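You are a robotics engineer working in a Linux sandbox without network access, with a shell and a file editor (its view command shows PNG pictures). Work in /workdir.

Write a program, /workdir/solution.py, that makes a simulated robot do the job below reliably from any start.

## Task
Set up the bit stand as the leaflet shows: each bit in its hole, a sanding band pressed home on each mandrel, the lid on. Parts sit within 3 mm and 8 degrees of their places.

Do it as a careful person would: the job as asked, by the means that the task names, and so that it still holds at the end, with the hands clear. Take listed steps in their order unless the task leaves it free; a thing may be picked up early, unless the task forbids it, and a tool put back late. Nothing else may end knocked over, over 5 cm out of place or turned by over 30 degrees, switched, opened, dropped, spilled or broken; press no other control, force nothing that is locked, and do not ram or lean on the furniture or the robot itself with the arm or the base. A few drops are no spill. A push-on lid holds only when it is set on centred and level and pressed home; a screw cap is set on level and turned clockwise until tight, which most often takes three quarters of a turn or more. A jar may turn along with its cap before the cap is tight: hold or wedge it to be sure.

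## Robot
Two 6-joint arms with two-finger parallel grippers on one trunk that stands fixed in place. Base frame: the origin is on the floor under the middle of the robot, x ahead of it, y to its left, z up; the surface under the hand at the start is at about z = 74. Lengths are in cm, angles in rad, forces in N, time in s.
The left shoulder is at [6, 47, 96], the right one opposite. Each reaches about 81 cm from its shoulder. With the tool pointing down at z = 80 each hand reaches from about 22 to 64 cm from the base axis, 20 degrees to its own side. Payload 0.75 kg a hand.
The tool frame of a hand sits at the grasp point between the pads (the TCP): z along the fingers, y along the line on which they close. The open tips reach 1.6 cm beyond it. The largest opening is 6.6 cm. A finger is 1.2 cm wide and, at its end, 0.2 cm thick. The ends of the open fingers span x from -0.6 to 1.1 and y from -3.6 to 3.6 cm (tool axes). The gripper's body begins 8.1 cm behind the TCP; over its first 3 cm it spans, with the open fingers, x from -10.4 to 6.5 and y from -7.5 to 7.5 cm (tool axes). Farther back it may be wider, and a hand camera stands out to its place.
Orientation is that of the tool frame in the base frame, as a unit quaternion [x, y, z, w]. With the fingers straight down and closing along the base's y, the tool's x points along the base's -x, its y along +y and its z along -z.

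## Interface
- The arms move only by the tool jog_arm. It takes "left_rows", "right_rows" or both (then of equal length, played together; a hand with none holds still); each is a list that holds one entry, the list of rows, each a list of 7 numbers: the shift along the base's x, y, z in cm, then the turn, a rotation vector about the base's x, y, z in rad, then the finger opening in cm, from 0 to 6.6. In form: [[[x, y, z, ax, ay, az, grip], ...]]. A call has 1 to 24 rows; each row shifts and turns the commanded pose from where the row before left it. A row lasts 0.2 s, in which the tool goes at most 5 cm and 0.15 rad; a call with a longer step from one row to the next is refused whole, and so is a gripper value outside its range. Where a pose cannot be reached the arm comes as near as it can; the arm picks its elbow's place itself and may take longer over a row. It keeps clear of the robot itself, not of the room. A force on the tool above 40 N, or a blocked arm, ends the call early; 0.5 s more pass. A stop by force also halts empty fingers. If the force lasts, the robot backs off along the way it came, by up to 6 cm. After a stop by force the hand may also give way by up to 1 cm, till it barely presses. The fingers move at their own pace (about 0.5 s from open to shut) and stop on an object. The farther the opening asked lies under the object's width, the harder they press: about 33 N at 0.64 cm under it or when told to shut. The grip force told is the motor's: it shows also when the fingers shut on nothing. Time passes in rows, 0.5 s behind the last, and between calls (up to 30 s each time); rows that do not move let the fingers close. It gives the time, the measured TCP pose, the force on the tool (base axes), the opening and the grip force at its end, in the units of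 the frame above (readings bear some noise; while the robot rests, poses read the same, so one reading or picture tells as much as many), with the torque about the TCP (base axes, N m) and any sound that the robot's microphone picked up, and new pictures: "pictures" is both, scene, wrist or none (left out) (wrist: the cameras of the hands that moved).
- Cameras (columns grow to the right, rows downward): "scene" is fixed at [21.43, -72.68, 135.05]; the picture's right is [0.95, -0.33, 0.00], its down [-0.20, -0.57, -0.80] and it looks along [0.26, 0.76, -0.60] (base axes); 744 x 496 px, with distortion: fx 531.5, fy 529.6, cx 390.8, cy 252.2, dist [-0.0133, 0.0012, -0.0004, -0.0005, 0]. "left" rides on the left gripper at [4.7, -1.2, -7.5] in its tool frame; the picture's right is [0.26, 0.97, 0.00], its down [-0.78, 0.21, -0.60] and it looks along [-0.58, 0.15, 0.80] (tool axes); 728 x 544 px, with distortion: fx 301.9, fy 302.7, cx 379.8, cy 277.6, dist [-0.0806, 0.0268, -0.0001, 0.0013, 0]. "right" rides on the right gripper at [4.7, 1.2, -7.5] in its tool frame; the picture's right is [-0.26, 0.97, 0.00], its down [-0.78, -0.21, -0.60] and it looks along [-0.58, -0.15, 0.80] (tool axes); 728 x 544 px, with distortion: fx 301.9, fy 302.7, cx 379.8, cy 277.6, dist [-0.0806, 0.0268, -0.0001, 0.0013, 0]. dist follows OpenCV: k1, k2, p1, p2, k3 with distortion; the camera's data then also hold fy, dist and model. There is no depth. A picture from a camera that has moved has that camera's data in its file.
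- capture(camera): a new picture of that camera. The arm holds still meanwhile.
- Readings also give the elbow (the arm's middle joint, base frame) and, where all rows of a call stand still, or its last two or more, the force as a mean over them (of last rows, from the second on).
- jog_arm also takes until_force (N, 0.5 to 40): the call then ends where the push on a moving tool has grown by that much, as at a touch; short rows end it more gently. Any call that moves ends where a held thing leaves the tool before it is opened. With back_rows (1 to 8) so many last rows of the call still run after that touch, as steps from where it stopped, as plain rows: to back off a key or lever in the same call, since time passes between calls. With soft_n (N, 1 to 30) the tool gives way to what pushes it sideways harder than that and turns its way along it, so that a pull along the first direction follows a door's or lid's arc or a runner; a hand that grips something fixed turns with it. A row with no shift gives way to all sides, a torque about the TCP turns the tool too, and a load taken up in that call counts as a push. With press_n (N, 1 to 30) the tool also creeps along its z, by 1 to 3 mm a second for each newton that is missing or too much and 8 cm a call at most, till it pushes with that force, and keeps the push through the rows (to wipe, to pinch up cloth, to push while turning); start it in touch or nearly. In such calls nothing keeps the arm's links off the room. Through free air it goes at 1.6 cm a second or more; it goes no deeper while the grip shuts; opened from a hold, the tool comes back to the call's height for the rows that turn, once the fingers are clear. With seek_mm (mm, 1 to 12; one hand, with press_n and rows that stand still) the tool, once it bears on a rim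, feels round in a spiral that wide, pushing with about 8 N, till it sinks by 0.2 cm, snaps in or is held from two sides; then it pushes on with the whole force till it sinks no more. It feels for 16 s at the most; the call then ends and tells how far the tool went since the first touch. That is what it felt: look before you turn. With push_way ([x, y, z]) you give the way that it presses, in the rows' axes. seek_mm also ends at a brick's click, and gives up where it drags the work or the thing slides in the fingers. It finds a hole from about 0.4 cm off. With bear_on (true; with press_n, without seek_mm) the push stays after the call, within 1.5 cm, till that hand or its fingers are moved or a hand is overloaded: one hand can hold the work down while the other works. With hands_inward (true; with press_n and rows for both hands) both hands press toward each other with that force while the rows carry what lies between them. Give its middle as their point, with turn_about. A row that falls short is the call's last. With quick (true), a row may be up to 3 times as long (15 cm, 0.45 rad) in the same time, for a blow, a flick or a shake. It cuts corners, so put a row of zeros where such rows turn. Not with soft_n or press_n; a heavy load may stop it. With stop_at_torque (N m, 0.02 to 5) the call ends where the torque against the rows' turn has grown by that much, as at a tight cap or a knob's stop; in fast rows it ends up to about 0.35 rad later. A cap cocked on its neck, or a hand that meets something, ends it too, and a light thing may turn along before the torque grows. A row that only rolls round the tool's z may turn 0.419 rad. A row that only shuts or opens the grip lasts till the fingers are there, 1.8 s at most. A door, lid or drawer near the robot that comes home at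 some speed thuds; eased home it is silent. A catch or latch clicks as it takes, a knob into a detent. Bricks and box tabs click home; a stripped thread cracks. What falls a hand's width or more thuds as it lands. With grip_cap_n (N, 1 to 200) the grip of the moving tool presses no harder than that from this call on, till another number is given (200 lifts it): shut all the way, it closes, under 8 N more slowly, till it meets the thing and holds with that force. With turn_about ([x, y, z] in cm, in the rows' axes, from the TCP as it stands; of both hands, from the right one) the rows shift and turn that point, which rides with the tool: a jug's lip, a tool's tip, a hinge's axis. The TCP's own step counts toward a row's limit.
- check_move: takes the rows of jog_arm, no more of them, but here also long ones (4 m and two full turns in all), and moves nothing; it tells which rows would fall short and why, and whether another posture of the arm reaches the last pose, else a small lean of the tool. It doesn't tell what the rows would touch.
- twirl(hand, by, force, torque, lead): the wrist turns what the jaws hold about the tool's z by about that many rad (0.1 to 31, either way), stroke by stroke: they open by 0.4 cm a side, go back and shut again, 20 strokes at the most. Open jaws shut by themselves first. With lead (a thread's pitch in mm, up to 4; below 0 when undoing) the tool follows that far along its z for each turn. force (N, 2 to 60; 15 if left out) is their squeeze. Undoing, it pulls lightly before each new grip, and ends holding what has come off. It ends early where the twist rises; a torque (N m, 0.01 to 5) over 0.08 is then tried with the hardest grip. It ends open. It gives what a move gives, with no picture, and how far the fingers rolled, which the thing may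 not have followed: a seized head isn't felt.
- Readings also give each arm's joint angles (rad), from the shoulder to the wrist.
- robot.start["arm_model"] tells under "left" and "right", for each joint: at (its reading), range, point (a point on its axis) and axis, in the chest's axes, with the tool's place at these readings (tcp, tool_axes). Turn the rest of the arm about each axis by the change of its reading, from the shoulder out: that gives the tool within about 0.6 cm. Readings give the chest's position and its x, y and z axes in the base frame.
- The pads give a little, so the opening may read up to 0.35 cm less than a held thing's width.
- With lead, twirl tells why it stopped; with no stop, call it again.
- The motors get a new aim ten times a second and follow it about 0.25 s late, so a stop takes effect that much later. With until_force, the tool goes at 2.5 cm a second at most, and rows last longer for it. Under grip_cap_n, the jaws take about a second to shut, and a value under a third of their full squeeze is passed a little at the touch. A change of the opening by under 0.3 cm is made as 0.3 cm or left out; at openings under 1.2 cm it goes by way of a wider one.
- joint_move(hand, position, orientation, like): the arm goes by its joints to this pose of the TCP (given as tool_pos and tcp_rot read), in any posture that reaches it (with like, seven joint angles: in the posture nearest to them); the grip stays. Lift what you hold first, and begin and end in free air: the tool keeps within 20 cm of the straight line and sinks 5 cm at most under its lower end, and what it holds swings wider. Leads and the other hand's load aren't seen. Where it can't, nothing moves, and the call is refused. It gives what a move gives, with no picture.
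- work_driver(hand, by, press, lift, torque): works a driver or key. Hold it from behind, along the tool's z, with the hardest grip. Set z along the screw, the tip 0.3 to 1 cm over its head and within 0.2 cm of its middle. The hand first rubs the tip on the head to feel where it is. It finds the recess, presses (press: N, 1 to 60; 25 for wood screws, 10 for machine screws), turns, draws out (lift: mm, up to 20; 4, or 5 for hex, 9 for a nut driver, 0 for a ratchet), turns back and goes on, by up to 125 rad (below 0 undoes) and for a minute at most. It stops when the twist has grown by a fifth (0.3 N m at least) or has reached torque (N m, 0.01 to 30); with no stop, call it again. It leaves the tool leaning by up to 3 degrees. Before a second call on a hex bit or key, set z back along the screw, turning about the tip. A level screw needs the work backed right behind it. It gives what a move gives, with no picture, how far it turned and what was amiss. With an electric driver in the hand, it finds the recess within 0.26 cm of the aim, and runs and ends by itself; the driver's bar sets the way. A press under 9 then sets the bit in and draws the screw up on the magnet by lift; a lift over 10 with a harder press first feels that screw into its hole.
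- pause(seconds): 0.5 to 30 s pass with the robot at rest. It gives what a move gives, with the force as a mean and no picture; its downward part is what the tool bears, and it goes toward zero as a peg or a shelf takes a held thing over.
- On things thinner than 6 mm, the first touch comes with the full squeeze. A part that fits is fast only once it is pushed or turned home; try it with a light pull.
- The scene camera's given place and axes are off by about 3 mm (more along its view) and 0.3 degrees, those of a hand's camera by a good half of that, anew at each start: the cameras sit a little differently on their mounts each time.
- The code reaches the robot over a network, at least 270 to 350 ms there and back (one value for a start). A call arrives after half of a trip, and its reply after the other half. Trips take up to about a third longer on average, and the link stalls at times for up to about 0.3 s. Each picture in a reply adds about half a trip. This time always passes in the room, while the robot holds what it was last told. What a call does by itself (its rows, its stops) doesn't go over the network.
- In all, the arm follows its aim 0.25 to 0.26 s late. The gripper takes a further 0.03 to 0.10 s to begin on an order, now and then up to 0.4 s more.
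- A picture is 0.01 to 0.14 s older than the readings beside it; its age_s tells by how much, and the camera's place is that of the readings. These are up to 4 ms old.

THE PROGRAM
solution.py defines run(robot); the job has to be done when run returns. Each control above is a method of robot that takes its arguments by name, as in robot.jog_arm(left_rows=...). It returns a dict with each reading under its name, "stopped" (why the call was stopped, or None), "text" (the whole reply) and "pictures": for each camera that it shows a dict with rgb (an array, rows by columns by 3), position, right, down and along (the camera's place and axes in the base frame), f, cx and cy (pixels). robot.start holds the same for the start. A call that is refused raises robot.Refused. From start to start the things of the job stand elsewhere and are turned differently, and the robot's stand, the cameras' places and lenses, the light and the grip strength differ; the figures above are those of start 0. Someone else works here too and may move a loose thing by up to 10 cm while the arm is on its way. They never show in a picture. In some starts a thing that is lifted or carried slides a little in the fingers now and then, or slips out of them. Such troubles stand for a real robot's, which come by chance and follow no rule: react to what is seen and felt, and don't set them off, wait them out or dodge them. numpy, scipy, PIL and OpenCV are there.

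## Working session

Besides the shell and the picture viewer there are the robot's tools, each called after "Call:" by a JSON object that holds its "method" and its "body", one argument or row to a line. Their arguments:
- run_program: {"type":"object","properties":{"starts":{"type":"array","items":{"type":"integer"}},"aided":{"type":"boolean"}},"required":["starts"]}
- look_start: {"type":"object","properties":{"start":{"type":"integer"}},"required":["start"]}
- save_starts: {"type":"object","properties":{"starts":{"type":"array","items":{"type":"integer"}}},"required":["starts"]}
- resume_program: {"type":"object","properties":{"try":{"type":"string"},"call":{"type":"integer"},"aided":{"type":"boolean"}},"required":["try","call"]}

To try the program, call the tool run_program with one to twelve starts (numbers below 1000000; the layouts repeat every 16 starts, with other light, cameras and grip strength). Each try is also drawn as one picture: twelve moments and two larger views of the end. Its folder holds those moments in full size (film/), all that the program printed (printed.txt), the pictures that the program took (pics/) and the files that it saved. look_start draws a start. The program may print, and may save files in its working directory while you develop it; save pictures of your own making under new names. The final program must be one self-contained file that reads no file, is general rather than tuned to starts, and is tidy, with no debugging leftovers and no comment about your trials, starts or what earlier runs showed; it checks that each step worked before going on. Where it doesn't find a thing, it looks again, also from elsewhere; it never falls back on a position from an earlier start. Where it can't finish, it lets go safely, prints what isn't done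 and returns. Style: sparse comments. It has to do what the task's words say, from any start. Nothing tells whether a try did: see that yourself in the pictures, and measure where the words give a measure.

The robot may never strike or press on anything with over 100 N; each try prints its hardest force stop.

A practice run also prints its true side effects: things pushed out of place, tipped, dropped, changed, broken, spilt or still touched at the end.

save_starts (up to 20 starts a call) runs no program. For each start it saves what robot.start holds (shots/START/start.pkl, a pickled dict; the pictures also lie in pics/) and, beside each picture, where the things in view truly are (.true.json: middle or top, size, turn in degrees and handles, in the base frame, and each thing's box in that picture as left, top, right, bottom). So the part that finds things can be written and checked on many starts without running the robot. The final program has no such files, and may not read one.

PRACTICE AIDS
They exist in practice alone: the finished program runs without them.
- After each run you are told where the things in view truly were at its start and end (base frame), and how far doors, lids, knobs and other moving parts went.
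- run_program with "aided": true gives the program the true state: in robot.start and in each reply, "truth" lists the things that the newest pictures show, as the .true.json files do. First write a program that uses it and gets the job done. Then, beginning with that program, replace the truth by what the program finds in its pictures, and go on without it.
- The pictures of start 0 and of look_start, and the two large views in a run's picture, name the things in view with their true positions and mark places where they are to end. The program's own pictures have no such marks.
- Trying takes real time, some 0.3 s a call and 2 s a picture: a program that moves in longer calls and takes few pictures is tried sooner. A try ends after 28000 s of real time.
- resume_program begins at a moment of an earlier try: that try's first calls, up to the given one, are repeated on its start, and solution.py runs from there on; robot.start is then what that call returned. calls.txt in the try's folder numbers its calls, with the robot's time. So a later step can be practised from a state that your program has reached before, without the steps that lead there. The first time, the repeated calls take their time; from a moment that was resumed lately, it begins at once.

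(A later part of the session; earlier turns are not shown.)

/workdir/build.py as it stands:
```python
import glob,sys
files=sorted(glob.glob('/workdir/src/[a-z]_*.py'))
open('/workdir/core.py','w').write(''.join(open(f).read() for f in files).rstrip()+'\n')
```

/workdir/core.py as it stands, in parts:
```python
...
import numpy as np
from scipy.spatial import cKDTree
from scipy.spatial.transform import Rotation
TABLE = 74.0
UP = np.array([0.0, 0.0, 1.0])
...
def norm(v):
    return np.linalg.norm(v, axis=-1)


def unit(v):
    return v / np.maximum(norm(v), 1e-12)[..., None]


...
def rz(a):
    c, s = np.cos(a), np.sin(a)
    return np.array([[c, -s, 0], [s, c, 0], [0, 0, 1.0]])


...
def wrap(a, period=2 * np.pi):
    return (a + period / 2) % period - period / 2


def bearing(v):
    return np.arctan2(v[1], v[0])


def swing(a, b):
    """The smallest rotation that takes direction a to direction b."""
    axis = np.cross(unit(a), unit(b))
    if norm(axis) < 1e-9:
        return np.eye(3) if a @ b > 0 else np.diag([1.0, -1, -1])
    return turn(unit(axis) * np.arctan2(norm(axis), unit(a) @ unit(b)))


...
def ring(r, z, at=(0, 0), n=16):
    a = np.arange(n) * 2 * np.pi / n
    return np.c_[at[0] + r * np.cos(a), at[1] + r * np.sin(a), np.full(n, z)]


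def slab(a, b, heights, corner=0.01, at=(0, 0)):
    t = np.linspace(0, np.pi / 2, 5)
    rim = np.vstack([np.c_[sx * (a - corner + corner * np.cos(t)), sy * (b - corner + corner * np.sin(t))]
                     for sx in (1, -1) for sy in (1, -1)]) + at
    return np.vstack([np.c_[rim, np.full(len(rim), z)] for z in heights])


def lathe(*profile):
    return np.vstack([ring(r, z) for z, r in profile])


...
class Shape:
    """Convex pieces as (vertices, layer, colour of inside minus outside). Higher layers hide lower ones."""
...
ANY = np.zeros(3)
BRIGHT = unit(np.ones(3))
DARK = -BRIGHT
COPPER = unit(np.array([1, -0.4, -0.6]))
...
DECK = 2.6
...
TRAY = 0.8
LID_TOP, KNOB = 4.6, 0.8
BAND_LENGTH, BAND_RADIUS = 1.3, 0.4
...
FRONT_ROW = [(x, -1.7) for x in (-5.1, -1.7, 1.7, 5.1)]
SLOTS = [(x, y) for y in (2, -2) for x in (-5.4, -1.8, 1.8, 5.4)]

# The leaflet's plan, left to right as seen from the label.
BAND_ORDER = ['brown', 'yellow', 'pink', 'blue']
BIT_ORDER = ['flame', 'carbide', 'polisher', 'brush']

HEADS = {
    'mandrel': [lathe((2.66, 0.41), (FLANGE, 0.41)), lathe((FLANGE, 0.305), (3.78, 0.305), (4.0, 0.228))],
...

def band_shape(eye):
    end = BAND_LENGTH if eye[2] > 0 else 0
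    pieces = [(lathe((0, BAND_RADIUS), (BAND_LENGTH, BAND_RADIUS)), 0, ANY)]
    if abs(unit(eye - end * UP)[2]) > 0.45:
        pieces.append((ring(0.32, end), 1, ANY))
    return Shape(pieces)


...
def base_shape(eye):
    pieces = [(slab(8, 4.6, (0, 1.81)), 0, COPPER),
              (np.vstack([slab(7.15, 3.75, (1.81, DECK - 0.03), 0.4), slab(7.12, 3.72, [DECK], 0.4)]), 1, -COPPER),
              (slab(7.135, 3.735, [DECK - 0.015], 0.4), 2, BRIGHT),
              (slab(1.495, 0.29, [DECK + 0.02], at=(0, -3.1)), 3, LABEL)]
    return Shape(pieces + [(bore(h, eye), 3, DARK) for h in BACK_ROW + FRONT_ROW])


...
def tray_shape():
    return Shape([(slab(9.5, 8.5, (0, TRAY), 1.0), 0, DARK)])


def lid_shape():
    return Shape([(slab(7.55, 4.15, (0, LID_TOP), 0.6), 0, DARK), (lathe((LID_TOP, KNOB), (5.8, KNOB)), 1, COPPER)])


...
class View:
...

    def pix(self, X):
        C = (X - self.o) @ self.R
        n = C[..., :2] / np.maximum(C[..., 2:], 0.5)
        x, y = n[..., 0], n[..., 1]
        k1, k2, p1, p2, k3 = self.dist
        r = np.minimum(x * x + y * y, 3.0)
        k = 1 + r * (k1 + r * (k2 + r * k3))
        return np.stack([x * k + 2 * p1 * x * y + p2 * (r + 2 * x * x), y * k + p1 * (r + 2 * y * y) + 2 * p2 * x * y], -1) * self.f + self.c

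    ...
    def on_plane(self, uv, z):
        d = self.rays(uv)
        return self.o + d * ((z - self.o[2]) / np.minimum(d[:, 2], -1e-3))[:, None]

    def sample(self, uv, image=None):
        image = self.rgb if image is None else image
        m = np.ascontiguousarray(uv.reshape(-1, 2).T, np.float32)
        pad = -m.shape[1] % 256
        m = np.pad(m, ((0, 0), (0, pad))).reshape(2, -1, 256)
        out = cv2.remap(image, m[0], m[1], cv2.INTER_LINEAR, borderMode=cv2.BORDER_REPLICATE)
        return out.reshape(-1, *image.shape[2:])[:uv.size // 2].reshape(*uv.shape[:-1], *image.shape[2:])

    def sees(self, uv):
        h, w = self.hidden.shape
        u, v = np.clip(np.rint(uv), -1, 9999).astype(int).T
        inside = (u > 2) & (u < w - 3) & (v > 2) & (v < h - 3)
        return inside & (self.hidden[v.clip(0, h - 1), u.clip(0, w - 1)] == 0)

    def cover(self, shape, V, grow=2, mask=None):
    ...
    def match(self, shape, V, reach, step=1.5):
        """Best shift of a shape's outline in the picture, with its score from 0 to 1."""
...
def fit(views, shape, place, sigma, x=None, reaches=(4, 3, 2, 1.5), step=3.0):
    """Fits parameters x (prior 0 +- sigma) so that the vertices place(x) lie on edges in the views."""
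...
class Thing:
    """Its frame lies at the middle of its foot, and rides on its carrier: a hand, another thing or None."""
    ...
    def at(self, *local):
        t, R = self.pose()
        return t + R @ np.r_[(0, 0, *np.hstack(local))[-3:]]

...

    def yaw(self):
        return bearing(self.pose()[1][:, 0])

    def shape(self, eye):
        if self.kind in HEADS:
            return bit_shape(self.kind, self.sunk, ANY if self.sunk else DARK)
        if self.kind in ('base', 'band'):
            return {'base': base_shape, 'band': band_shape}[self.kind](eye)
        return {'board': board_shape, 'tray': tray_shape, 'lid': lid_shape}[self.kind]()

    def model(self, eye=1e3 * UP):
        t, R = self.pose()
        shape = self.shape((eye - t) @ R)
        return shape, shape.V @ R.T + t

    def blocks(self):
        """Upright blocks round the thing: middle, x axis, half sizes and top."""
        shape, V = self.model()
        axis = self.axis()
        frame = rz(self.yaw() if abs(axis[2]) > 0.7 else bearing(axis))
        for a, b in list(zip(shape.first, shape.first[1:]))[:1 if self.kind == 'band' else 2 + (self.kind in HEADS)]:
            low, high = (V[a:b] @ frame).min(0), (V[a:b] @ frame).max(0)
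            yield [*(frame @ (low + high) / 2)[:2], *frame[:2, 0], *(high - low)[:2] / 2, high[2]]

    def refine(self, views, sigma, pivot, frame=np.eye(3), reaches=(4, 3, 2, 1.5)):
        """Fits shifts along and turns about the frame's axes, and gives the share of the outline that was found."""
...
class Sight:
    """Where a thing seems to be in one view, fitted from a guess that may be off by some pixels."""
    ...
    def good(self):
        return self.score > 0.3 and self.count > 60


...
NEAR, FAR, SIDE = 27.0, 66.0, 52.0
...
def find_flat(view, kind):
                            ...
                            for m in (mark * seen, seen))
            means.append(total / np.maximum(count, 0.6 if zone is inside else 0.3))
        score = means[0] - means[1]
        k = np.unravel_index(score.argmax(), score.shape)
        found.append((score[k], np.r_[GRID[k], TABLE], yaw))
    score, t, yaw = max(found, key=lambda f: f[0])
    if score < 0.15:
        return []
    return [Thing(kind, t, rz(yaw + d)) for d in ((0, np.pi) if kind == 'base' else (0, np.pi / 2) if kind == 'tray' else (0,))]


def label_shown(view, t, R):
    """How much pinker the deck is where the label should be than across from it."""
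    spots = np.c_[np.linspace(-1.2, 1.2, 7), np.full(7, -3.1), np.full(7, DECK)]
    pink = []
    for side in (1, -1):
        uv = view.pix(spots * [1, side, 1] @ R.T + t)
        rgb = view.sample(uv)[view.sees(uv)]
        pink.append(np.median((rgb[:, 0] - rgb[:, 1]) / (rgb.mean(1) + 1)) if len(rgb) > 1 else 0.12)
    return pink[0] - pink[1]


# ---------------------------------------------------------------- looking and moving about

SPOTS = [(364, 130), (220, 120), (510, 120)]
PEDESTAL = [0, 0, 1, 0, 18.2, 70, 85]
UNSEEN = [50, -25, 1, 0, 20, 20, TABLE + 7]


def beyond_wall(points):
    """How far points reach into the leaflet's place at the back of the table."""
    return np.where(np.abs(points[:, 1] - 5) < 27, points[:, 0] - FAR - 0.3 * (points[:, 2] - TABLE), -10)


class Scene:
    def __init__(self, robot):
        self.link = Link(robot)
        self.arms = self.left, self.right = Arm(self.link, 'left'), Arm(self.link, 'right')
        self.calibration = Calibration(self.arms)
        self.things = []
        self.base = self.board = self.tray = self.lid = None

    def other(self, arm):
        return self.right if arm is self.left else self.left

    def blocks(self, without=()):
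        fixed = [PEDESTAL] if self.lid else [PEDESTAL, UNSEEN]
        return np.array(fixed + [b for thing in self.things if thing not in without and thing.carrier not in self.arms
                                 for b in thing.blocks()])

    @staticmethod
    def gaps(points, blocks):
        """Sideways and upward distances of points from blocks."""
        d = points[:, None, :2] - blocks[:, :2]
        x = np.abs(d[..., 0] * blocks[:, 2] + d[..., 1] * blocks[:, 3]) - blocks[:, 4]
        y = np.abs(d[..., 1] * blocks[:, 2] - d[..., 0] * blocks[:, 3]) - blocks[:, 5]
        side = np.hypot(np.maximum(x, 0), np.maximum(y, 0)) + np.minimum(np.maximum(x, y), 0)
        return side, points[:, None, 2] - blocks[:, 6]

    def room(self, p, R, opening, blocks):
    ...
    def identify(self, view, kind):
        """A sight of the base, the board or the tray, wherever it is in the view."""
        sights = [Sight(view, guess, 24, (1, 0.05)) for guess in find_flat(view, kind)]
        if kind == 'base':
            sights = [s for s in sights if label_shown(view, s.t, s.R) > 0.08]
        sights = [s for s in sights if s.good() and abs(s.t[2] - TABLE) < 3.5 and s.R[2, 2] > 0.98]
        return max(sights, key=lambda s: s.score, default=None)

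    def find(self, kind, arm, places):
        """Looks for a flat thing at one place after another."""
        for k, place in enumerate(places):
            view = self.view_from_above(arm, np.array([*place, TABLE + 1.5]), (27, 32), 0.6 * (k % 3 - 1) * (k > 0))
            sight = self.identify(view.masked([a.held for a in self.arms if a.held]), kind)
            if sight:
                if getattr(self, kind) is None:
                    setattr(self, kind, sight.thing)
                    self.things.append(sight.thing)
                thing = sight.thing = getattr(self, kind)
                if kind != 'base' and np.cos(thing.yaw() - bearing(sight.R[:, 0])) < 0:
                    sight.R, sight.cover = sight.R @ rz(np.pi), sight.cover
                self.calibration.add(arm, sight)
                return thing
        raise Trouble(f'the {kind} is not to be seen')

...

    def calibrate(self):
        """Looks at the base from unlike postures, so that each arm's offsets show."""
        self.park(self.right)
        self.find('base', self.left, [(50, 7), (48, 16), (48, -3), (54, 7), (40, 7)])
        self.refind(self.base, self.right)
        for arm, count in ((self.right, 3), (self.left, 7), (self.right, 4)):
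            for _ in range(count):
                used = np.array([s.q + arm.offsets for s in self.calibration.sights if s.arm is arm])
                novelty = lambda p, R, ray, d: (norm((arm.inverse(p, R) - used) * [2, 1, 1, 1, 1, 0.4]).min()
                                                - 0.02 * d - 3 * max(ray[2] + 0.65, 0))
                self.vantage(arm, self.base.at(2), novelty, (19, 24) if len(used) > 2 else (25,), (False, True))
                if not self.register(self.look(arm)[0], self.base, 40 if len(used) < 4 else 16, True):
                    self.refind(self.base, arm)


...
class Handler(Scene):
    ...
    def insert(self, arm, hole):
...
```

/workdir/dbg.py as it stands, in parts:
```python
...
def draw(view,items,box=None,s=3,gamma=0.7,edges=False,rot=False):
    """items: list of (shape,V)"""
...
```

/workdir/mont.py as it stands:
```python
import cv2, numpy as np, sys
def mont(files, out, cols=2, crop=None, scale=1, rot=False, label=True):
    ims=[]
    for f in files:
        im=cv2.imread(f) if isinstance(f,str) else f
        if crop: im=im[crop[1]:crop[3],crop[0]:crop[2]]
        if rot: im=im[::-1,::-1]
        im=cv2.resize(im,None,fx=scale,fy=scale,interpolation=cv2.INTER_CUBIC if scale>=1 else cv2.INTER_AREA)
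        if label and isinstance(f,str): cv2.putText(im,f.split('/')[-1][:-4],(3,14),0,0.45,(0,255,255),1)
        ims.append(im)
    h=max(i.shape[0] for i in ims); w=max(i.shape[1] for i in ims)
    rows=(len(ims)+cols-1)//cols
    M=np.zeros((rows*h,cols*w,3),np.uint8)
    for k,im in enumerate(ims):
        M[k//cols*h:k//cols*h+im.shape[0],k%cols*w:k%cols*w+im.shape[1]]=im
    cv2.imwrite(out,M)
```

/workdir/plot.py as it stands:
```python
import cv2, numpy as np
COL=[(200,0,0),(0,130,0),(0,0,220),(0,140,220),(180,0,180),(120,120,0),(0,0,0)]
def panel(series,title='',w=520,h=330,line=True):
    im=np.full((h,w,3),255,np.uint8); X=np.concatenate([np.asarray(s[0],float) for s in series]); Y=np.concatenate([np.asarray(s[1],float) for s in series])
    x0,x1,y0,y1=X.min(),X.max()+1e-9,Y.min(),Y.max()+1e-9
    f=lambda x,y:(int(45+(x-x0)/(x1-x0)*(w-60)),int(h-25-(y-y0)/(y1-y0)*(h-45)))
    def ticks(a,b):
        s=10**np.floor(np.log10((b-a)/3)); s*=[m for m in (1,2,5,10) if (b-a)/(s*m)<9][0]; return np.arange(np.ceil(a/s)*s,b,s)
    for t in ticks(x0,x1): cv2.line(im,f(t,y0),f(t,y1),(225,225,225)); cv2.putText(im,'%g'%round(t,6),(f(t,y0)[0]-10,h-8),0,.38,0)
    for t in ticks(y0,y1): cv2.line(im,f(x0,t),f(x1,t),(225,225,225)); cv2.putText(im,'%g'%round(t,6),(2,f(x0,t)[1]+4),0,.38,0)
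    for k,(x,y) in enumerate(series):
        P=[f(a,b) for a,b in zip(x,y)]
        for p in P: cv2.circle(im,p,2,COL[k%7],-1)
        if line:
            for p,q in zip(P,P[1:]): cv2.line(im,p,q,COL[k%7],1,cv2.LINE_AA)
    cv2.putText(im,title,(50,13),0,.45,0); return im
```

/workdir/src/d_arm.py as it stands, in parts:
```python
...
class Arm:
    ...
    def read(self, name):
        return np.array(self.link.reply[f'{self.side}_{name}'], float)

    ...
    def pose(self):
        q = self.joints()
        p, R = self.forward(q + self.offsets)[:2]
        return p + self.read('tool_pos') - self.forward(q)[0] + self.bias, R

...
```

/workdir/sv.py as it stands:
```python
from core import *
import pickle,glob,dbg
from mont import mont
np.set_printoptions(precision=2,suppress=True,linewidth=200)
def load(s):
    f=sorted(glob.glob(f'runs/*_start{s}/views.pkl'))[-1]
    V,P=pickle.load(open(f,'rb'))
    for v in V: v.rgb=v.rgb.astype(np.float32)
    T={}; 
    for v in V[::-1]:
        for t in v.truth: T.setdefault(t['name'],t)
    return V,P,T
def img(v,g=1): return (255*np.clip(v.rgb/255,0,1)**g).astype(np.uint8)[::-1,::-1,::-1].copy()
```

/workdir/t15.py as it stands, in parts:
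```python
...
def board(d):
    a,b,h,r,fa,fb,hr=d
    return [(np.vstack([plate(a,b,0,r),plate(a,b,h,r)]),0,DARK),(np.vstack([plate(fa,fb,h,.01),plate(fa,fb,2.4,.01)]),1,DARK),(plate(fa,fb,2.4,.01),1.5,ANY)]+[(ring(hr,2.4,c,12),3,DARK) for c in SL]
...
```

View /workdir/v/a.png

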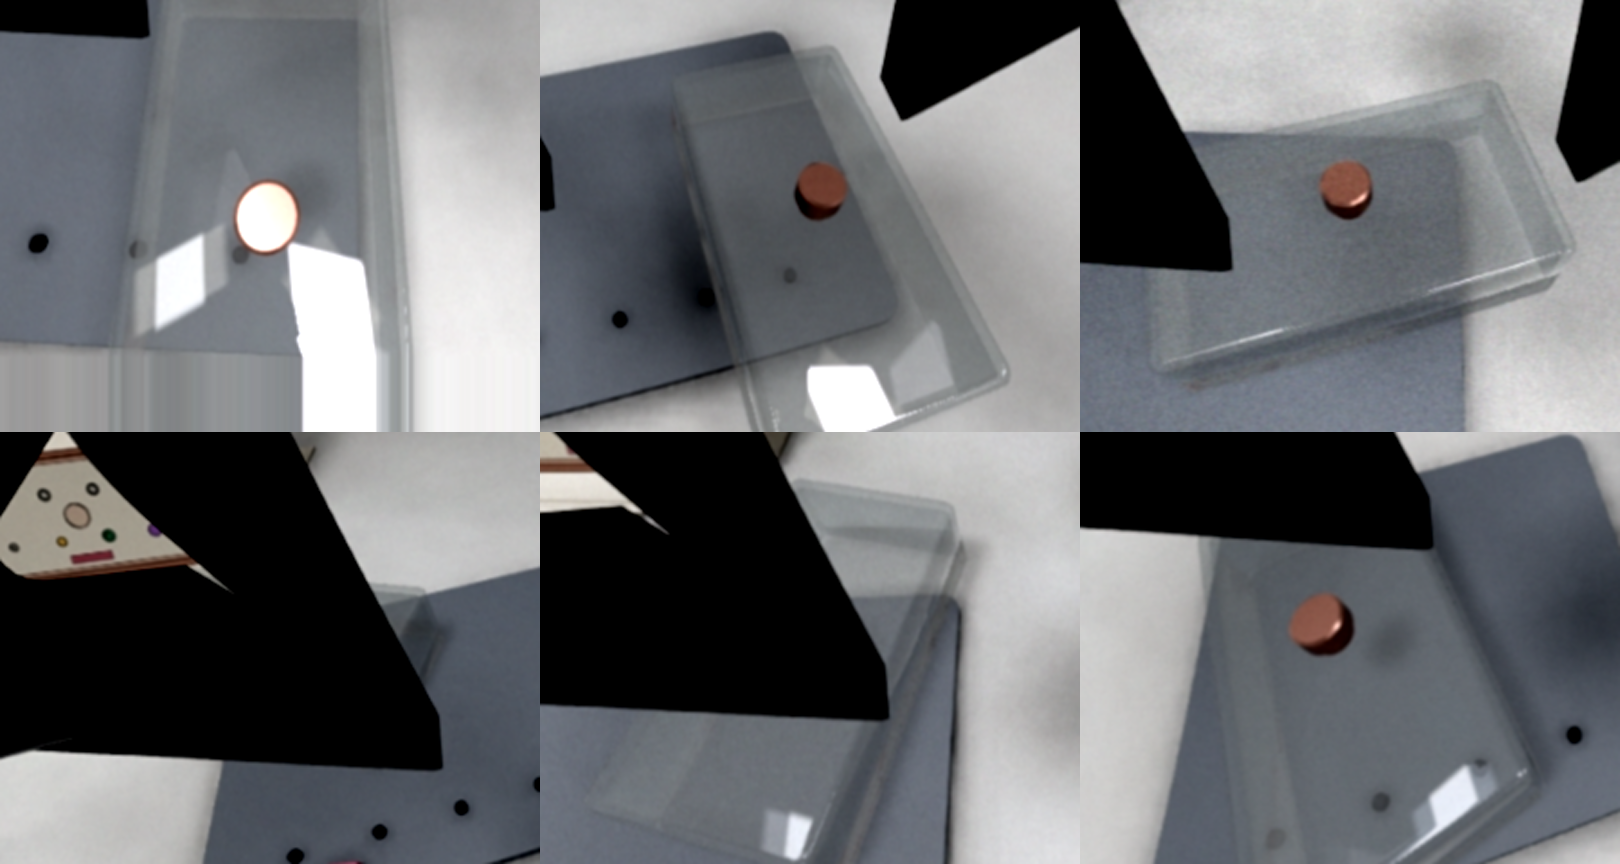

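```bash
cd /workdir && cat > t27.py <<'E'
from sv import *
import plot
C={k:[] for k in ('table','tray','lid/table','lid/tray')}
for s in range(16):
    V,P,T=load(s); d=P['board'][0]-[*T['bit board']['centre'][:2],TABLE]; d=P['base'][0]-[*T['bit stand base']['centre'][:2],TABLE]
    t=T['bit stand lid']; lid=Thing('lid',np.r_[t['centre'][:2],t['foot_top_z'][0]]+d,rz(np.radians(t['yaw'])))
    t=T['band board']; tray=Thing('tray',np.r_[t['centre'][:2],TABLE]+d,rz(np.radians(t['yaw'])))
    for v in V[:4]:
        er=lambda m:cv2.erode(m.astype(np.uint8),np.ones((21,21)))>0
        a=v.cover(*lid.model(),0)>0; b=v.cover(*tray.model(),0)>0; ok=er(v.hidden==0)
        near=cv2.dilate((a|b).astype(np.uint8),np.ones((61,61)))>0
        L=np.log(v.rgb+10); ch=L[...,[0,2]]-L[...,1:2]; g=v.rgb.mean(-1); white=np.percentile(g[v.hidden==0],70)
        for k,m in (('table',er(~a&~b)&near),('tray',er(b&~a)),('lid/table',er(a&~b)),('lid/tray',er(a&b))):
            m=m&ok
            if m.sum()>100: C[k].append([*np.median(ch[m],0),np.median(g[m])/white,*ch[m].std(0)])
np.set_printoptions(precision=3)
for k,c in C.items(): c=np.array(c); print(k,len(c),np.median(c,0),np.percentile(c,5,0)[:3],np.percentile(c,95,0)[:3])
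E
python t27.py
```

```text
table 64 [ 0.001 -0.002  1.02   0.005  0.005] [ 0.    -0.006  0.931] [0.005 0.    1.076]
tray 64 [-0.026  0.043  0.721  0.005  0.005] [-0.028  0.035  0.553] [-0.02   0.046  0.78 ]
lid/table 27 [-0.014  0.004  0.823  0.005  0.004] [-0.02  -0.005  0.788] [-0.007  0.006  0.912]
lid/tray 62 [-0.021  0.022  0.704  0.01   0.007] [-0.024  0.017  0.642] [-0.015  0.026  0.77 ]
```

```bash
cd /workdir && cat > t26.py <<'E'
from sv import *
ims=[]
for s,k in ((10,2),(13,1),(0,1),(15,2),(4,0),(7,2),(9,1),(5,2)):
    V,P,T=load(s); v=V[k]; t=T['bit stand lid']; d=P['tray'][0]-[*T['band board']['centre'][:2],TABLE]
    c=np.array(t['centre'])+d; u=v.pix(c)
    L=np.log(v.rgb+10); m=cv2.GaussianBlur(L@np.float32([-1,1.6,-.6]),(0,0),1.2)
    im=cv2.getRectSubPix(m,(340,270),tuple(map(float,u)))
    im=np.clip(80+im*9000,0,255).astype(np.uint8)[::-1,::-1]
    ims.append(cv2.cvtColor(im,cv2.COLOR_GRAY2BGR))
mont(ims,'v/a.png',4)
E
python t26.py
```

```text
(no output)
```

View /workdir/v/a.png

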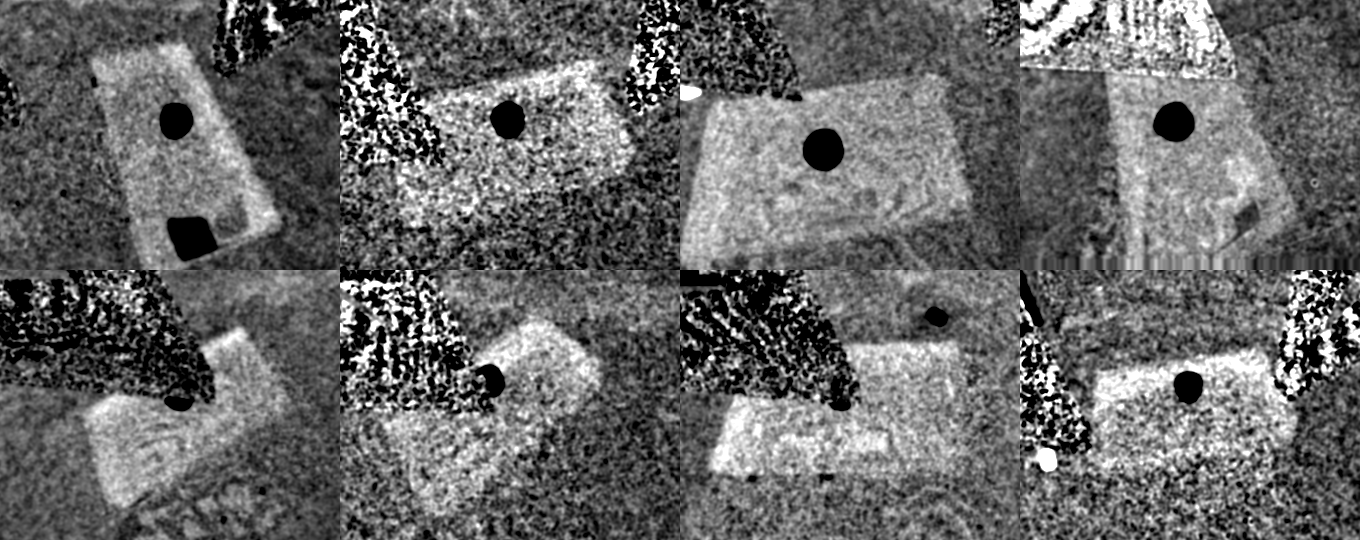

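```bash
cd /workdir && cat > t28.py <<'E'
from sv import *
X=[];ims=[]
for s in range(16):
    V,P,T=load(s); d=P['base'][0]-[*T['bit stand base']['centre'][:2],TABLE]
    t=T['bit stand lid']; c=np.r_[t['centre'][:2],t['foot_top_z'][1]]+d
    out=[]
    for v in V[:3]:
        if not v.sees(v.pix(c+ring(1.2,0))).all(): continue
        L=np.log(v.rgb+10); w=copy.copy(v); m=np.clip((L[...,0]-L[...,1])*1000,-20,200)+20; w.rgb=np.dstack([m]*3)
        mk=lambda x:lathe((-1.2+x[5],.8+x[3]),(-.1,.8+x[4]),(0,.72+x[4]))+c+x[:3]
        sh=Shape([(mk(np.zeros(6)),0,BRIGHT)]); dd=w.match(sh,sh.V,20)[0]; c2=v.on_plane(v.pix(c)+dd,c[2])[0]
        x,sc,C,n=fit([w],sh,lambda x:mk(x)+c2-c,[.3,.3,.02,.2,.2,.4],reaches=(6,4,3,2,2),step=1.5)
        X.append([*x[3:],sc]); 
        if len(ims)<12: ims.append(dbg.draw(v,[(sh,mk(x)+c2-c)],30,4,rot=True))
X=np.array(X); print(len(X),np.median(X,0),X.std(0)); mont(ims,'v/a.png',6)
E
python t28.py
```

```text
21 [-0.02  0.11 -0.12  0.99] [0.03 0.01 0.11 0.03]
```

View /workdir/v/a.png

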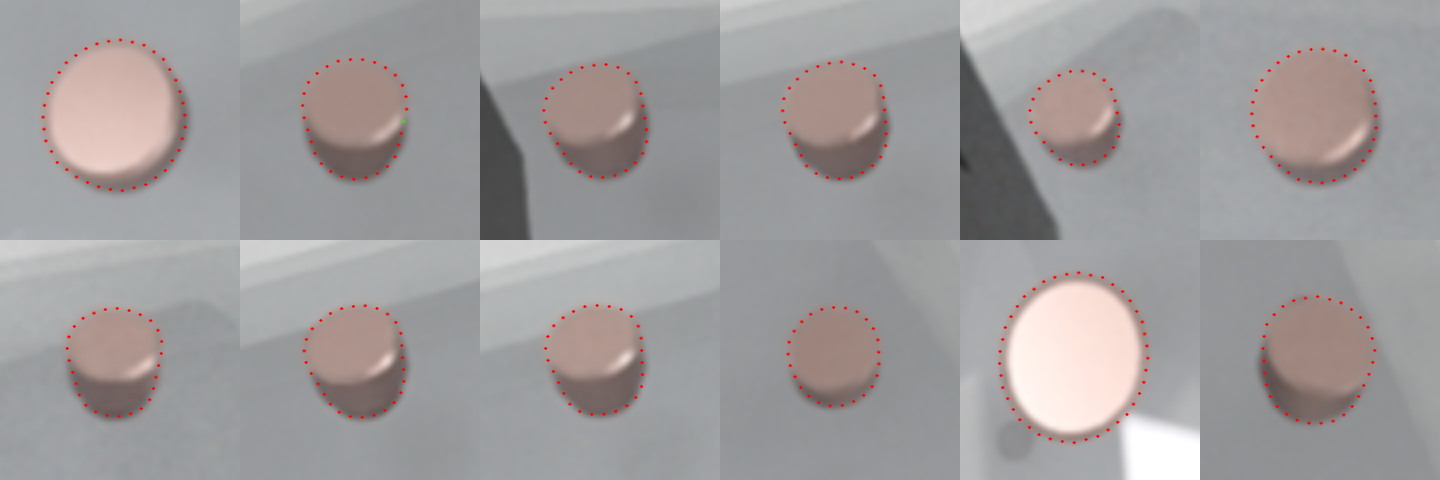

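```bash
cd /workdir && cat > t29.py <<'E'
from sv import *
Q=[]
for s in (1,2,3,5,6,9,10,11,13,14):
    V,P,T=load(s); tray=Thing('tray',*P['tray'])
    for v in V[:4]:
        sg=Sight(v,tray,10,(.4,.02))
        if not sg.good(): continue
        R=sg.R if sg.R[1,0]<0 else sg.R@rz(np.pi)
        a=np.arange(-8.5,8.5,.05); b=np.arange(-7.5,7.5,.05); G=np.stack([*np.meshgrid(a,b,indexing='ij'),np.full((len(a),len(b)),1.0)],-1)
        uv=v.pix(G@R.T+sg.t); g=v.sample(uv).mean(-1); ok=v.sees(uv.reshape(-1,2)).reshape(g.shape)
        n,lab,st,cen=cv2.connectedComponentsWithStats(((g<.7*np.median(g[ok]))&ok).astype(np.uint8))
        for k in range(1,n):
            if 50<st[k,4]<400: Q.append([a[0]+cen[k,1]*.05,b[0]+cen[k,0]*.05,np.sqrt(st[k,4]/np.pi)*.05,min(st[k,2:4])*.025])
Q=np.array(Q)
for x in (-6,-2,2,6):
    q=Q[np.abs(Q[:,0]-x)<2]; print(len(q),np.median(q,0))
NAMES={'band mandrel':'mandrel','ceramic flame bit':'flame','carbide barrel bit':'carbide','silicone polisher bit':'polisher','nylon brush bit':'brush'}
C={}
for s in range(16):
    V,P,T=load(s); B=Thing('board',*P['board']); d=B.at(0)[:2]-T['bit board']['centre'][:2]
    for v in V[6:8]:
        L=np.log(v.rgb+10); ch=L[...,[0,2]]-L[...,1:2]
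        for t in v.truth:
            if t['name'] in NAMES:
                sl=min(SLOTS,key=lambda s:norm(B.at(s,0)[:2]-d-t['centre'][:2]))
                uv=v.pix(np.vstack([ring(.13,z,n=6) for z in (4.2,4.5,4.8)])+B.at(sl,0))
                if v.sees(uv).all(): C.setdefault(NAMES[t['name']],[]).append([*np.median(v.sample(uv,ch),0),np.median(v.sample(uv))/190])
    v=V[4]; b=Thing('base',*P['base']); sg=Sight(v,b,10,(.4,.02)); L=np.log(v.rgb+10); ch=L[...,[0,2]]-L[...,1:2]
    uv=v.pix(np.array([[x,-3.1,DECK] for x in (-1,0,1)])@sg.R.T+sg.t)
    if v.sees(uv).all(): C.setdefault('label',[]).append([*np.median(v.sample(uv,ch),0),0])
np.set_printoptions(precision=3)
for k,c in C.items(): c=np.array(c); print(k,len(c),np.median(c,0),c.min(0),c.max(0))
E
python t29.py
```

```text
43 [-5.39 -5.82  0.31  0.3 ]
43 [-1.8  -5.82  0.31  0.3 ]
37 [ 1.78 -5.82  0.3   0.3 ]
38 [ 5.38 -5.81  0.3   0.3 ]
flame 32 [ 0.013 -0.024  0.655] [ 0.007 -0.034  0.571] [ 0.02  -0.017  0.769]
carbide 14 [ 0.214 -0.837  0.71 ] [ 0.205 -0.887  0.48 ] [ 0.218 -0.8    0.794]
polisher 27 [-0.683 -0.303  0.327] [-0.73  -0.32   0.277] [-0.644 -0.283  0.407]
brush 32 [0.326 0.556 0.47 ] [0.305 0.524 0.327] [0.343 0.581 0.577]
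mandrel 110 [-0.003  0.006  0.539] [-0.017 -0.004  0.357] [0.008 0.022 0.903]
label 16 [0.544 0.176 0.   ] [0.453 0.139 0.   ] [0.586 0.207 0.   ]
```

```bash
cd /workdir && python - <<'E'
def sub(f,*pairs):
    s=open(f).read()
    for a,b in pairs:
        assert s.count(a)==1,(f,a,s.count(a))
        s=s.replace(a,b)
    open(f,'w').write(s)
open('ed.py','w').write('''def sub(f,*pairs):
    f=f if '/' in f or '.' in f else __import__('glob').glob(f'/workdir/src/{f}_*.py')[0]
    s=open(f).read()
    for a,b in pairs:
        assert s.count(a)==1,(f,a,s.count(a))
        s=s.replace(a,b)
    open(f,'w').write(s)
def between(f,a,b,new):
    f=f if '/' in f or '.' in f else __import__('glob').glob(f'/workdir/src/{f}_*.py')[0]
    s=open(f).read(); i=s.index(a); j=s.index(b,i) if b else len(s)
    open(f,'w').write(s[:i]+new+s[j:])
''')
E
python - <<'E'
from ed import *
sub('b',("LID_TOP, KNOB = 4.6, 0.8","LID_TOP, KNOB_TOP = 4.45, 5.8"),
("SLOTS = [(x, y) for y in (2, -2) for x in (-5.4, -1.8, 1.8, 5.4)]\n","SLOTS = [(x, y) for y in (2, -2) for x in (-5.4, -1.8, 1.8, 5.4)]\nPEGS = [(x, -5.8) for x in (-5.4, -1.8, 1.8, 5.4)]\n"),
("HEADS = {",'''# Logarithms of red and of blue over green.
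TINTS = {'brown': (0.29, -0.15), 'yellow': (0.14, -0.89), 'pink': (0.34, 0.11), 'blue': (-0.32, 0.29),
         'lid': (0.2, -0.06), 'label': (0.54, 0.18), 'carbide': (0.21, -0.84), 'polisher': (-0.68, -0.3),
         'brush': (0.33, 0.56), 'flame': (0.013, -0.024), 'mandrel': (-0.003, 0.006)}

HEADS = {'''),
('''def band_shape(eye):
    end = BAND_LENGTH if eye[2] > 0 else 0
    pieces = [(lathe((0, BAND_RADIUS), (BAND_LENGTH, BAND_RADIUS)), 0, ANY)]
''','''def band_shape(colour, eye):
    end = BAND_LENGTH if eye[2] > 0 else 0
    rgb = np.exp(np.insert(TINTS[colour], 1, 0))
    pieces = [(lathe((0, BAND_RADIUS), (BAND_LENGTH, BAND_RADIUS)), 0, 2 * unit(rgb - rgb.mean()))]
'''),
("    return Shape([(slab(9.5, 8.5, (0, TRAY), 1.0), 0, DARK)])","    pegs = [(lathe((TRAY, 0.28), (1.2, 0.28)) + [*at, 0], 1, DARK) for at in PEGS]\n    return Shape([(slab(9.5, 8.5, (0, TRAY), 1.0), 0, DARK)] + pegs)"),
("    return Shape([(slab(7.55, 4.15, (0, LID_TOP), 0.6), 0, DARK), (lathe((LID_TOP, KNOB), (5.8, KNOB)), 1, COPPER)])",
 "    knob = lathe((LID_TOP, 0.77), (KNOB_TOP - 0.1, 0.9), (KNOB_TOP, 0.82))\n    return Shape([(slab(7.55, 4.15, (0, LID_TOP), 0.6), 0, DARK), (knob, 1, 1.5 * COPPER)])"))
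sub('c',('''    def pix(self, X):''','''    @functools.cached_property
    def tints(self):
        logs = np.log(self.rgb + 10)
        return logs[..., ::2] - logs[..., 1:2]

    def pix(self, X):'''))
sub('e',('''        if self.kind in ('base', 'band'):
            return {'base': base_shape, 'band': band_shape}[self.kind](eye)
''','''        if self.kind in ('base', 'band'):
            return band_shape(self.colour, eye) if self.colour else base_shape(eye)
'''),
("[:1 if self.kind == 'band' else 2 + (self.kind in HEADS)]:","[:{'band': 1, 'base': 2, 'board': 2}.get(self.kind)]:"),
("        frame = rz(self.yaw() if abs(axis[2]) > 0.7 else bearing(axis))\n","        frame = rz(self.yaw())\n"),
("        axis = self.axis()\n",""),
('''    def yaw(self):
        return bearing(self.pose()[1][:, 0])
''','''    def stands(self):
        return abs(self.axis()[2]) > 0.7

    def yaw(self):
        return bearing(self.pose()[1][:, 0 if self.stands() else 2])
'''))
sub('f',("    return [Thing(kind, t, rz(yaw + d)) for d in ((0, np.pi) if kind == 'base' else (0, np.pi / 2) if kind == 'tray' else (0,))]",
"    ways = {'base': 2, 'board': 1, 'tray': 4}[kind]\n    return [Thing(kind, t, rz(yaw + 2 * np.pi * k / ways)) for k in range(ways)]"),
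('''    return pink[0] - pink[1]
''','''    return pink[0] - pink[1]


def pegs_shown(view, t, R):
    """How many of the tray's pegs show as dark spots."""
    count = 0
    for at in PEGS:
        uv = view.pix(np.vstack([[*at, 1.1], ring(0.9, TRAY, at, 8)]) @ R.T + t)
        grey = view.sample(uv).mean(1)
        count += view.sees(uv).all() and grey[0] < 0.85 * np.median(grey[1:])
    return count


def tint_gap(a, b):
    return np.hypot(wrap(bearing(a) - bearing(b)) / 0.1, np.log((norm(np.array(a)) + 0.01) / norm(np.array(b))) / 0.3)


def patches(view, name):
    """The patches of a view that have a thing's tint, as masks with their middles."""
    tint = np.array(TINTS[name])
    along, across = view.tints @ unit(tint), view.tints @ unit(tint[::-1] * [1, -1])
    mask = (along > 0.5 * norm(tint)) & (np.abs(across) < 0.35 * along) & (view.hidden == 0)
    _, labels, stats, middles = cv2.connectedComponentsWithStats(np.uint8(mask))
    for k in np.flatnonzero(stats[1:, 4] > 15) + 1:
        own = view.tints[labels == k]
        core = np.median(own[norm(own) >= np.median(norm(own))], axis=0)
        if tint_gap(core, tint) < 0.4 + min(tint_gap(core, other) for other in TINTS.values()):
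            yield labels == k, middles[k]


def overlap(view, shape, V, patch):
    """How well a patch agrees with a shape that should be in full view."""
    inside = view.cover(shape, V, 0) > 0
    return (inside & patch).sum() / (inside | patch).sum() * view.sees(view.pix(V)).mean()


def lid_yaw(view, t):
    """The clear lid is a little greener than both table and tray. Gives its turn, and how plainly it shows."""
    green = np.clip(cv2.GaussianBlur(view.tints @ np.float32([-1, -0.6]), (0, 0), 1.5), -0.004, 0.014)
    box = Shape(lid_shape().pieces[:1])
    around = view.cover(Shape([(lathe((0, 9.5), (LID_TOP, 9.5)), 0, ANY)]), lathe((0, 9.5), (LID_TOP, 9.5)) + t, 0) > view.hidden
    around &= norm(view.tints) < 0.08
    scores = []
    for yaw in np.arange(0, np.pi, np.pi / 60):
        inside = view.cover(box, box.V @ rz(yaw).T + t, 0)[around] > 0
        if 200 < inside.sum() < len(inside) - 200:
            scores.append((green[around][inside].mean() - green[around][~inside].mean(), yaw))
    score, yaw = max(scores, default=(0, 0))
    return yaw, score


def name_bits(views, board):
    """The kind of bit in each of the board's slots, from the tint of its head. None if a slot was not seen."""
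    head = np.vstack([ring(0.13, z, n=6) for z in (4.2, 4.5, 4.8)])
    kinds = ['mandrel'] * 4 + BIT_ORDER
    gaps = []
    for slot in SLOTS:
        seen = [view.sample(uv, view.tints) for view in views for uv in [view.pix(head + board.at(slot, 0))] if view.sees(uv).all()]
        if not seen:
            return None
        gaps.append([((np.median(np.vstack(seen), axis=0) - TINTS[kind]) ** 2).sum() for kind in kinds])
    return [kinds[k] for k in linear_sum_assignment(gaps)[1]]
'''))
sub('a',("from scipy.spatial import cKDTree","from scipy.optimize import linear_sum_assignment\nfrom scipy.spatial import cKDTree"))
sub('g',('''        sights = [s for s in sights if s.good()''','''        if kind == 'tray':
            sights = [s for s in sights if pegs_shown(view, s.t, s.R) > 1]
        sights = [s for s in sights if s.good()'''),
("if kind != 'base' and np.cos","if kind == 'board' and np.cos"),
("sight.R, sight.cover = sight.R @ rz(np.pi), sight.cover","sight.R = sight.R @ rz(np.pi)"),
("UNSEEN = [50, -25, 1, 0, 20, 20, TABLE + 7]","UNSEEN = [50, 0, 1, 0, 16, 50, TABLE + 7]"),
('''    def calibrate(self):''','''    def ground(self, view, uv, height):
        """Where a pixel's ray is at a height over whatever lies under it, and the flat thing there."""
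        tops = [(block, flat) for flat in (self.base, self.board, self.tray) if flat
                for block in list(flat.blocks())[:1 if flat is self.tray else 2]]
        for block, flat in sorted(tops, key=lambda c: -c[0][6]):
            point = view.on_plane(uv, block[6] + height)
            if self.gaps(point, np.array([block]))[0] < 0:
                return point[0], flat
        return view.on_plane(uv, TABLE + height)[0], None

    def spot_band(self, view, colour):
        found = []
        for patch, middle in patches(view, colour):
            for axis in [UP] + [rz(a)[:, 0] for a in np.arange(0, np.pi, np.pi / 12)]:
                point, flat = self.ground(view, middle, BAND_LENGTH / 2 if axis[2] else BAND_RADIUS)
                if NEAR - 3 < point[0] < FAR + 3 and abs(point[1]) < SIDE and norm(point - view.o) < 45:
                    band = Thing('band', point - axis * BAND_LENGTH / 2, swing(UP, axis), flat, colour)
                    found.append((overlap(view, *band.model(view.o), patch), band))
        score, band = max(found, key=lambda f: f[0], default=(0, None))
        if score > 0.55 and band.refine([view], [0.2, 0.2, 0.05, 0, 0, 0.2], BAND_LENGTH / 2, reaches=(2, 1.5, 1.5)) > 0.4:
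            return band
        return None

    def spot_lid(self, view):
        knob = Shape(lid_shape().pieces[1:])
        for patch, middle in patches(view, 'lid'):
            t = view.on_plane(middle, TABLE + TRAY / 2 + KNOB_TOP - 0.6)[0] - (KNOB_TOP - 0.6) * UP
            if NEAR < t[0] < FAR + 3 and abs(t[1]) < SIDE and overlap(view, knob, knob.V + t, patch) > 0.6:
                x, score, _, _ = fit([view], knob, lambda x: knob.V + t + x, [1, 1, 0.4], step=1.5)
                yaw, plainly = lid_yaw(view, t + x)
                if score > 0.6 and plainly > 0.003:
                    return Thing('lid', t + x, rz(yaw))
        return None

    def calibrate(self):'''))
E
python build.py; cat > t30.py <<'E'
from sv import *
import time
for s in range(16):
    V,P,T=load(s); S=Scene.__new__(Scene); S.base=Thing('base',*P['base']); S.board=Thing('board',*P['board']); S.tray=None
    d=P['base'][0]-[*T['bit stand base']['centre'][:2],TABLE]; t0=time.time()
    tr=[S.identify(v,'tray') for v in V[:4]]; t=T['band board']
    o=f'{s} tray '+' '.join('-' if g is None else '%.1f/%d'%(norm(g.t[:2]-d[:2]-t['centre'][:2]),wrap(np.degrees(bearing(g.R[:,0]))-t['yaw'],360)) for g in tr)
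    g=[g for g in tr if g]
    if g: S.tray=Thing('tray',np.r_[g[0].t[:2],TABLE],rz(bearing(g[0].R[:,0])))
    t=T['bit stand lid']
    o+=' | lid '+' '.join('-' if l is None else '%.1f/%.1f/%d'%(norm(l.t[:2]-d[:2]-t['centre'][:2]),l.t[2]-t['foot_top_z'][0],wrap(np.degrees(l.yaw())-t['yaw'],180)) for l in [S.spot_lid(v) for v in V[:6]])
    for c in BAND_ORDER:
        t=T[c+' sanding band']; B=[S.spot_band(v,c) for v in V[:6]]
        o+=f' | {c[:2]} '+' '.join('%.1f/%s'%(norm(b.at(.65)[:2]-d[:2]-t['centre'][:2]),'up' if b.stands() else int(wrap(np.degrees(b.yaw())-t['yaw'],180))) for b in B if b)
    n=name_bits(V[5:8],S.board)
    print(o,n and ''.join(k[0] for k in n),'%.1fs'%(time.time()-t0))
E
python t30.py
```

```text
0 tray 0.3/0 - - 0.2/0 | lid 0.5/-0.3/0 0.4/-0.0/0 0.4/-0.1/0 - - - | br 0.2/up 0.2/-89 | ye 0.2/-88 0.1/-85 | pi 0.2/-89 0.3/-88 0.3/-88 | bl 0.2/85 0.2/79 pmmcmfbm 2.4s
1 tray 0.3/0 - 0.3/0 0.1/0 | lid - - 0.1/-0.4/0 0.3/-0.4/0 - - | br 0.8/-88 0.4/76 | ye 0.5/89 0.2/-88 | pi 0.1/-89 | bl 0.3/up 0.4/-88 pmmcmfbm 2.2s
2 tray 0.3/0 0.2/0 0.2/0 0.1/0 | lid - - - 0.6/-0.4/1 - - | br 0.1/86 | ye 0.3/-86 0.3/-88 0.3/-85 | pi 0.2/-89 0.2/up 0.2/89 0.2/87 | bl 0.1/-89 0.3/-78 pmmcmfbm 2.4s
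3 tray 0.1/0 - 0.1/0 0.1/0 | lid 0.2/-0.3/2 - - 0.1/-0.3/2 - - | br 0.2/up 0.1/up 0.1/89 | ye 0.1/89 | pi 0.0/-89 | bl 0.1/up 0.1/89 0.1/89 pmmcmfbm 2.2s
4 tray 0.2/0 - 0.1/0 0.1/0 | lid - 0.2/0.0/-2 0.2/-0.1/-2 - - - | br 0.1/-88 | ye 0.3/89 0.1/89 0.1/up | pi 0.3/-89 | bl 0.3/-81 pmmcmfbm 2.2s
5 tray 0.1/0 - 0.1/0 0.1/0 | lid 0.5/-0.4/-2 0.4/-0.2/-2 0.5/-0.3/-2 - - - | br  | ye 0.3/-89 0.3/89 0.1/up 0.1/-83 | pi 0.2/-89 0.2/-89 0.1/88 | bl 0.2/-89 0.1/89 pmmcmfbm 2.3s
6 tray 0.2/0 - 0.2/0 0.1/0 | lid - - 0.5/-0.3/-2 0.5/-0.4/1 - - | br 0.3/87 0.2/88 0.3/85 | ye 0.3/-89 0.3/up 0.3/-89 0.2/89 | pi 0.1/up | bl 0.2/89 0.3/89 0.3/-89 0.1/-88 0.1/83 pmmcmfbm 2.3s
7 tray - - - 0.5/0 | lid - - - - - - | br  | ye  | pi 0.4/86 0.3/85 0.1/88 | bl 0.4/up 0.1/89 pmmcmfbm 2.1s
8 tray 0.2/0 - 0.1/0 0.0/0 | lid - - - 0.2/-0.3/0 - - | br  | ye 0.1/89 | pi 0.1/89 0.0/89 0.1/-89 0.1/-88 | bl 0.2/-89 0.1/-67 0.3/36 pmmcmfbm 2.2s
9 tray 0.1/0 0.1/0 0.1/0 0.2/0 | lid - - 0.2/-0.2/2 - - - | br 0.1/-85 0.1/-77 | ye  | pi 0.2/-83 0.2/89 0.2/87 0.2/89 | bl 0.1/-89 0.2/-88 0.2/87 0.2/-88 pmmcmfbm 2.3s
10 tray 0.4/0 0.3/0 0.3/0 0.2/0 | lid 0.4/0.5/-2 0.2/0.8/1 0.3/0.5/-2 - - - | br 0.2/-88 | ye 0.0/-89 | pi 0.1/86 0.3/-58 | bl 0.1/87 pmmcmfbm 2.1s
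11 tray 0.2/0 - 0.2/0 0.1/0 | lid - - - - - - | br 0.2/87 | ye 0.2/up | pi 0.2/-87 0.2/up | bl 0.2/up 0.2/-87 pmmcmfbm 2.2s
12 tray 0.2/1 0.3/0 0.3/1 0.4/1 | lid - - - - 0.5/-0.4/2 - | br  | ye 0.5/-79 0.6/85 | pi 0.5/88 0.7/-89 | bl 0.7/-87 0.9/87 pmmcmfbm 2.1s
13 tray 0.1/0 0.1/0 0.1/0 0.1/0 | lid 0.4/-0.4/-1 0.3/-0.3/-1 - - - - | br 0.1/83 | ye 0.1/-89 | pi 0.1/-64 0.1/86 0.2/-83 | bl 0.1/-88 0.1/89 0.2/up pmmcmfbm 2.2s
14 tray 0.1/0 - 0.1/0 0.1/0 | lid - - 0.2/-0.3/-4 - - - | br 0.4/up | ye 0.1/-80 0.2/89 0.0/-88 | pi 0.1/-89 | bl 0.1/-87 pmmcmfbm 2.1s
15 tray 0.7/0 - 0.8/0 - | lid 0.9/-0.2/0 - 0.9/-0.2/0 0.9/-0.4/3 - - | br 0.3/-74 | ye 1.0/-88 | pi 0.4/-89 | bl 1.0/up 1.1/up 1.1/up pmmcmfbm 2.4s
```

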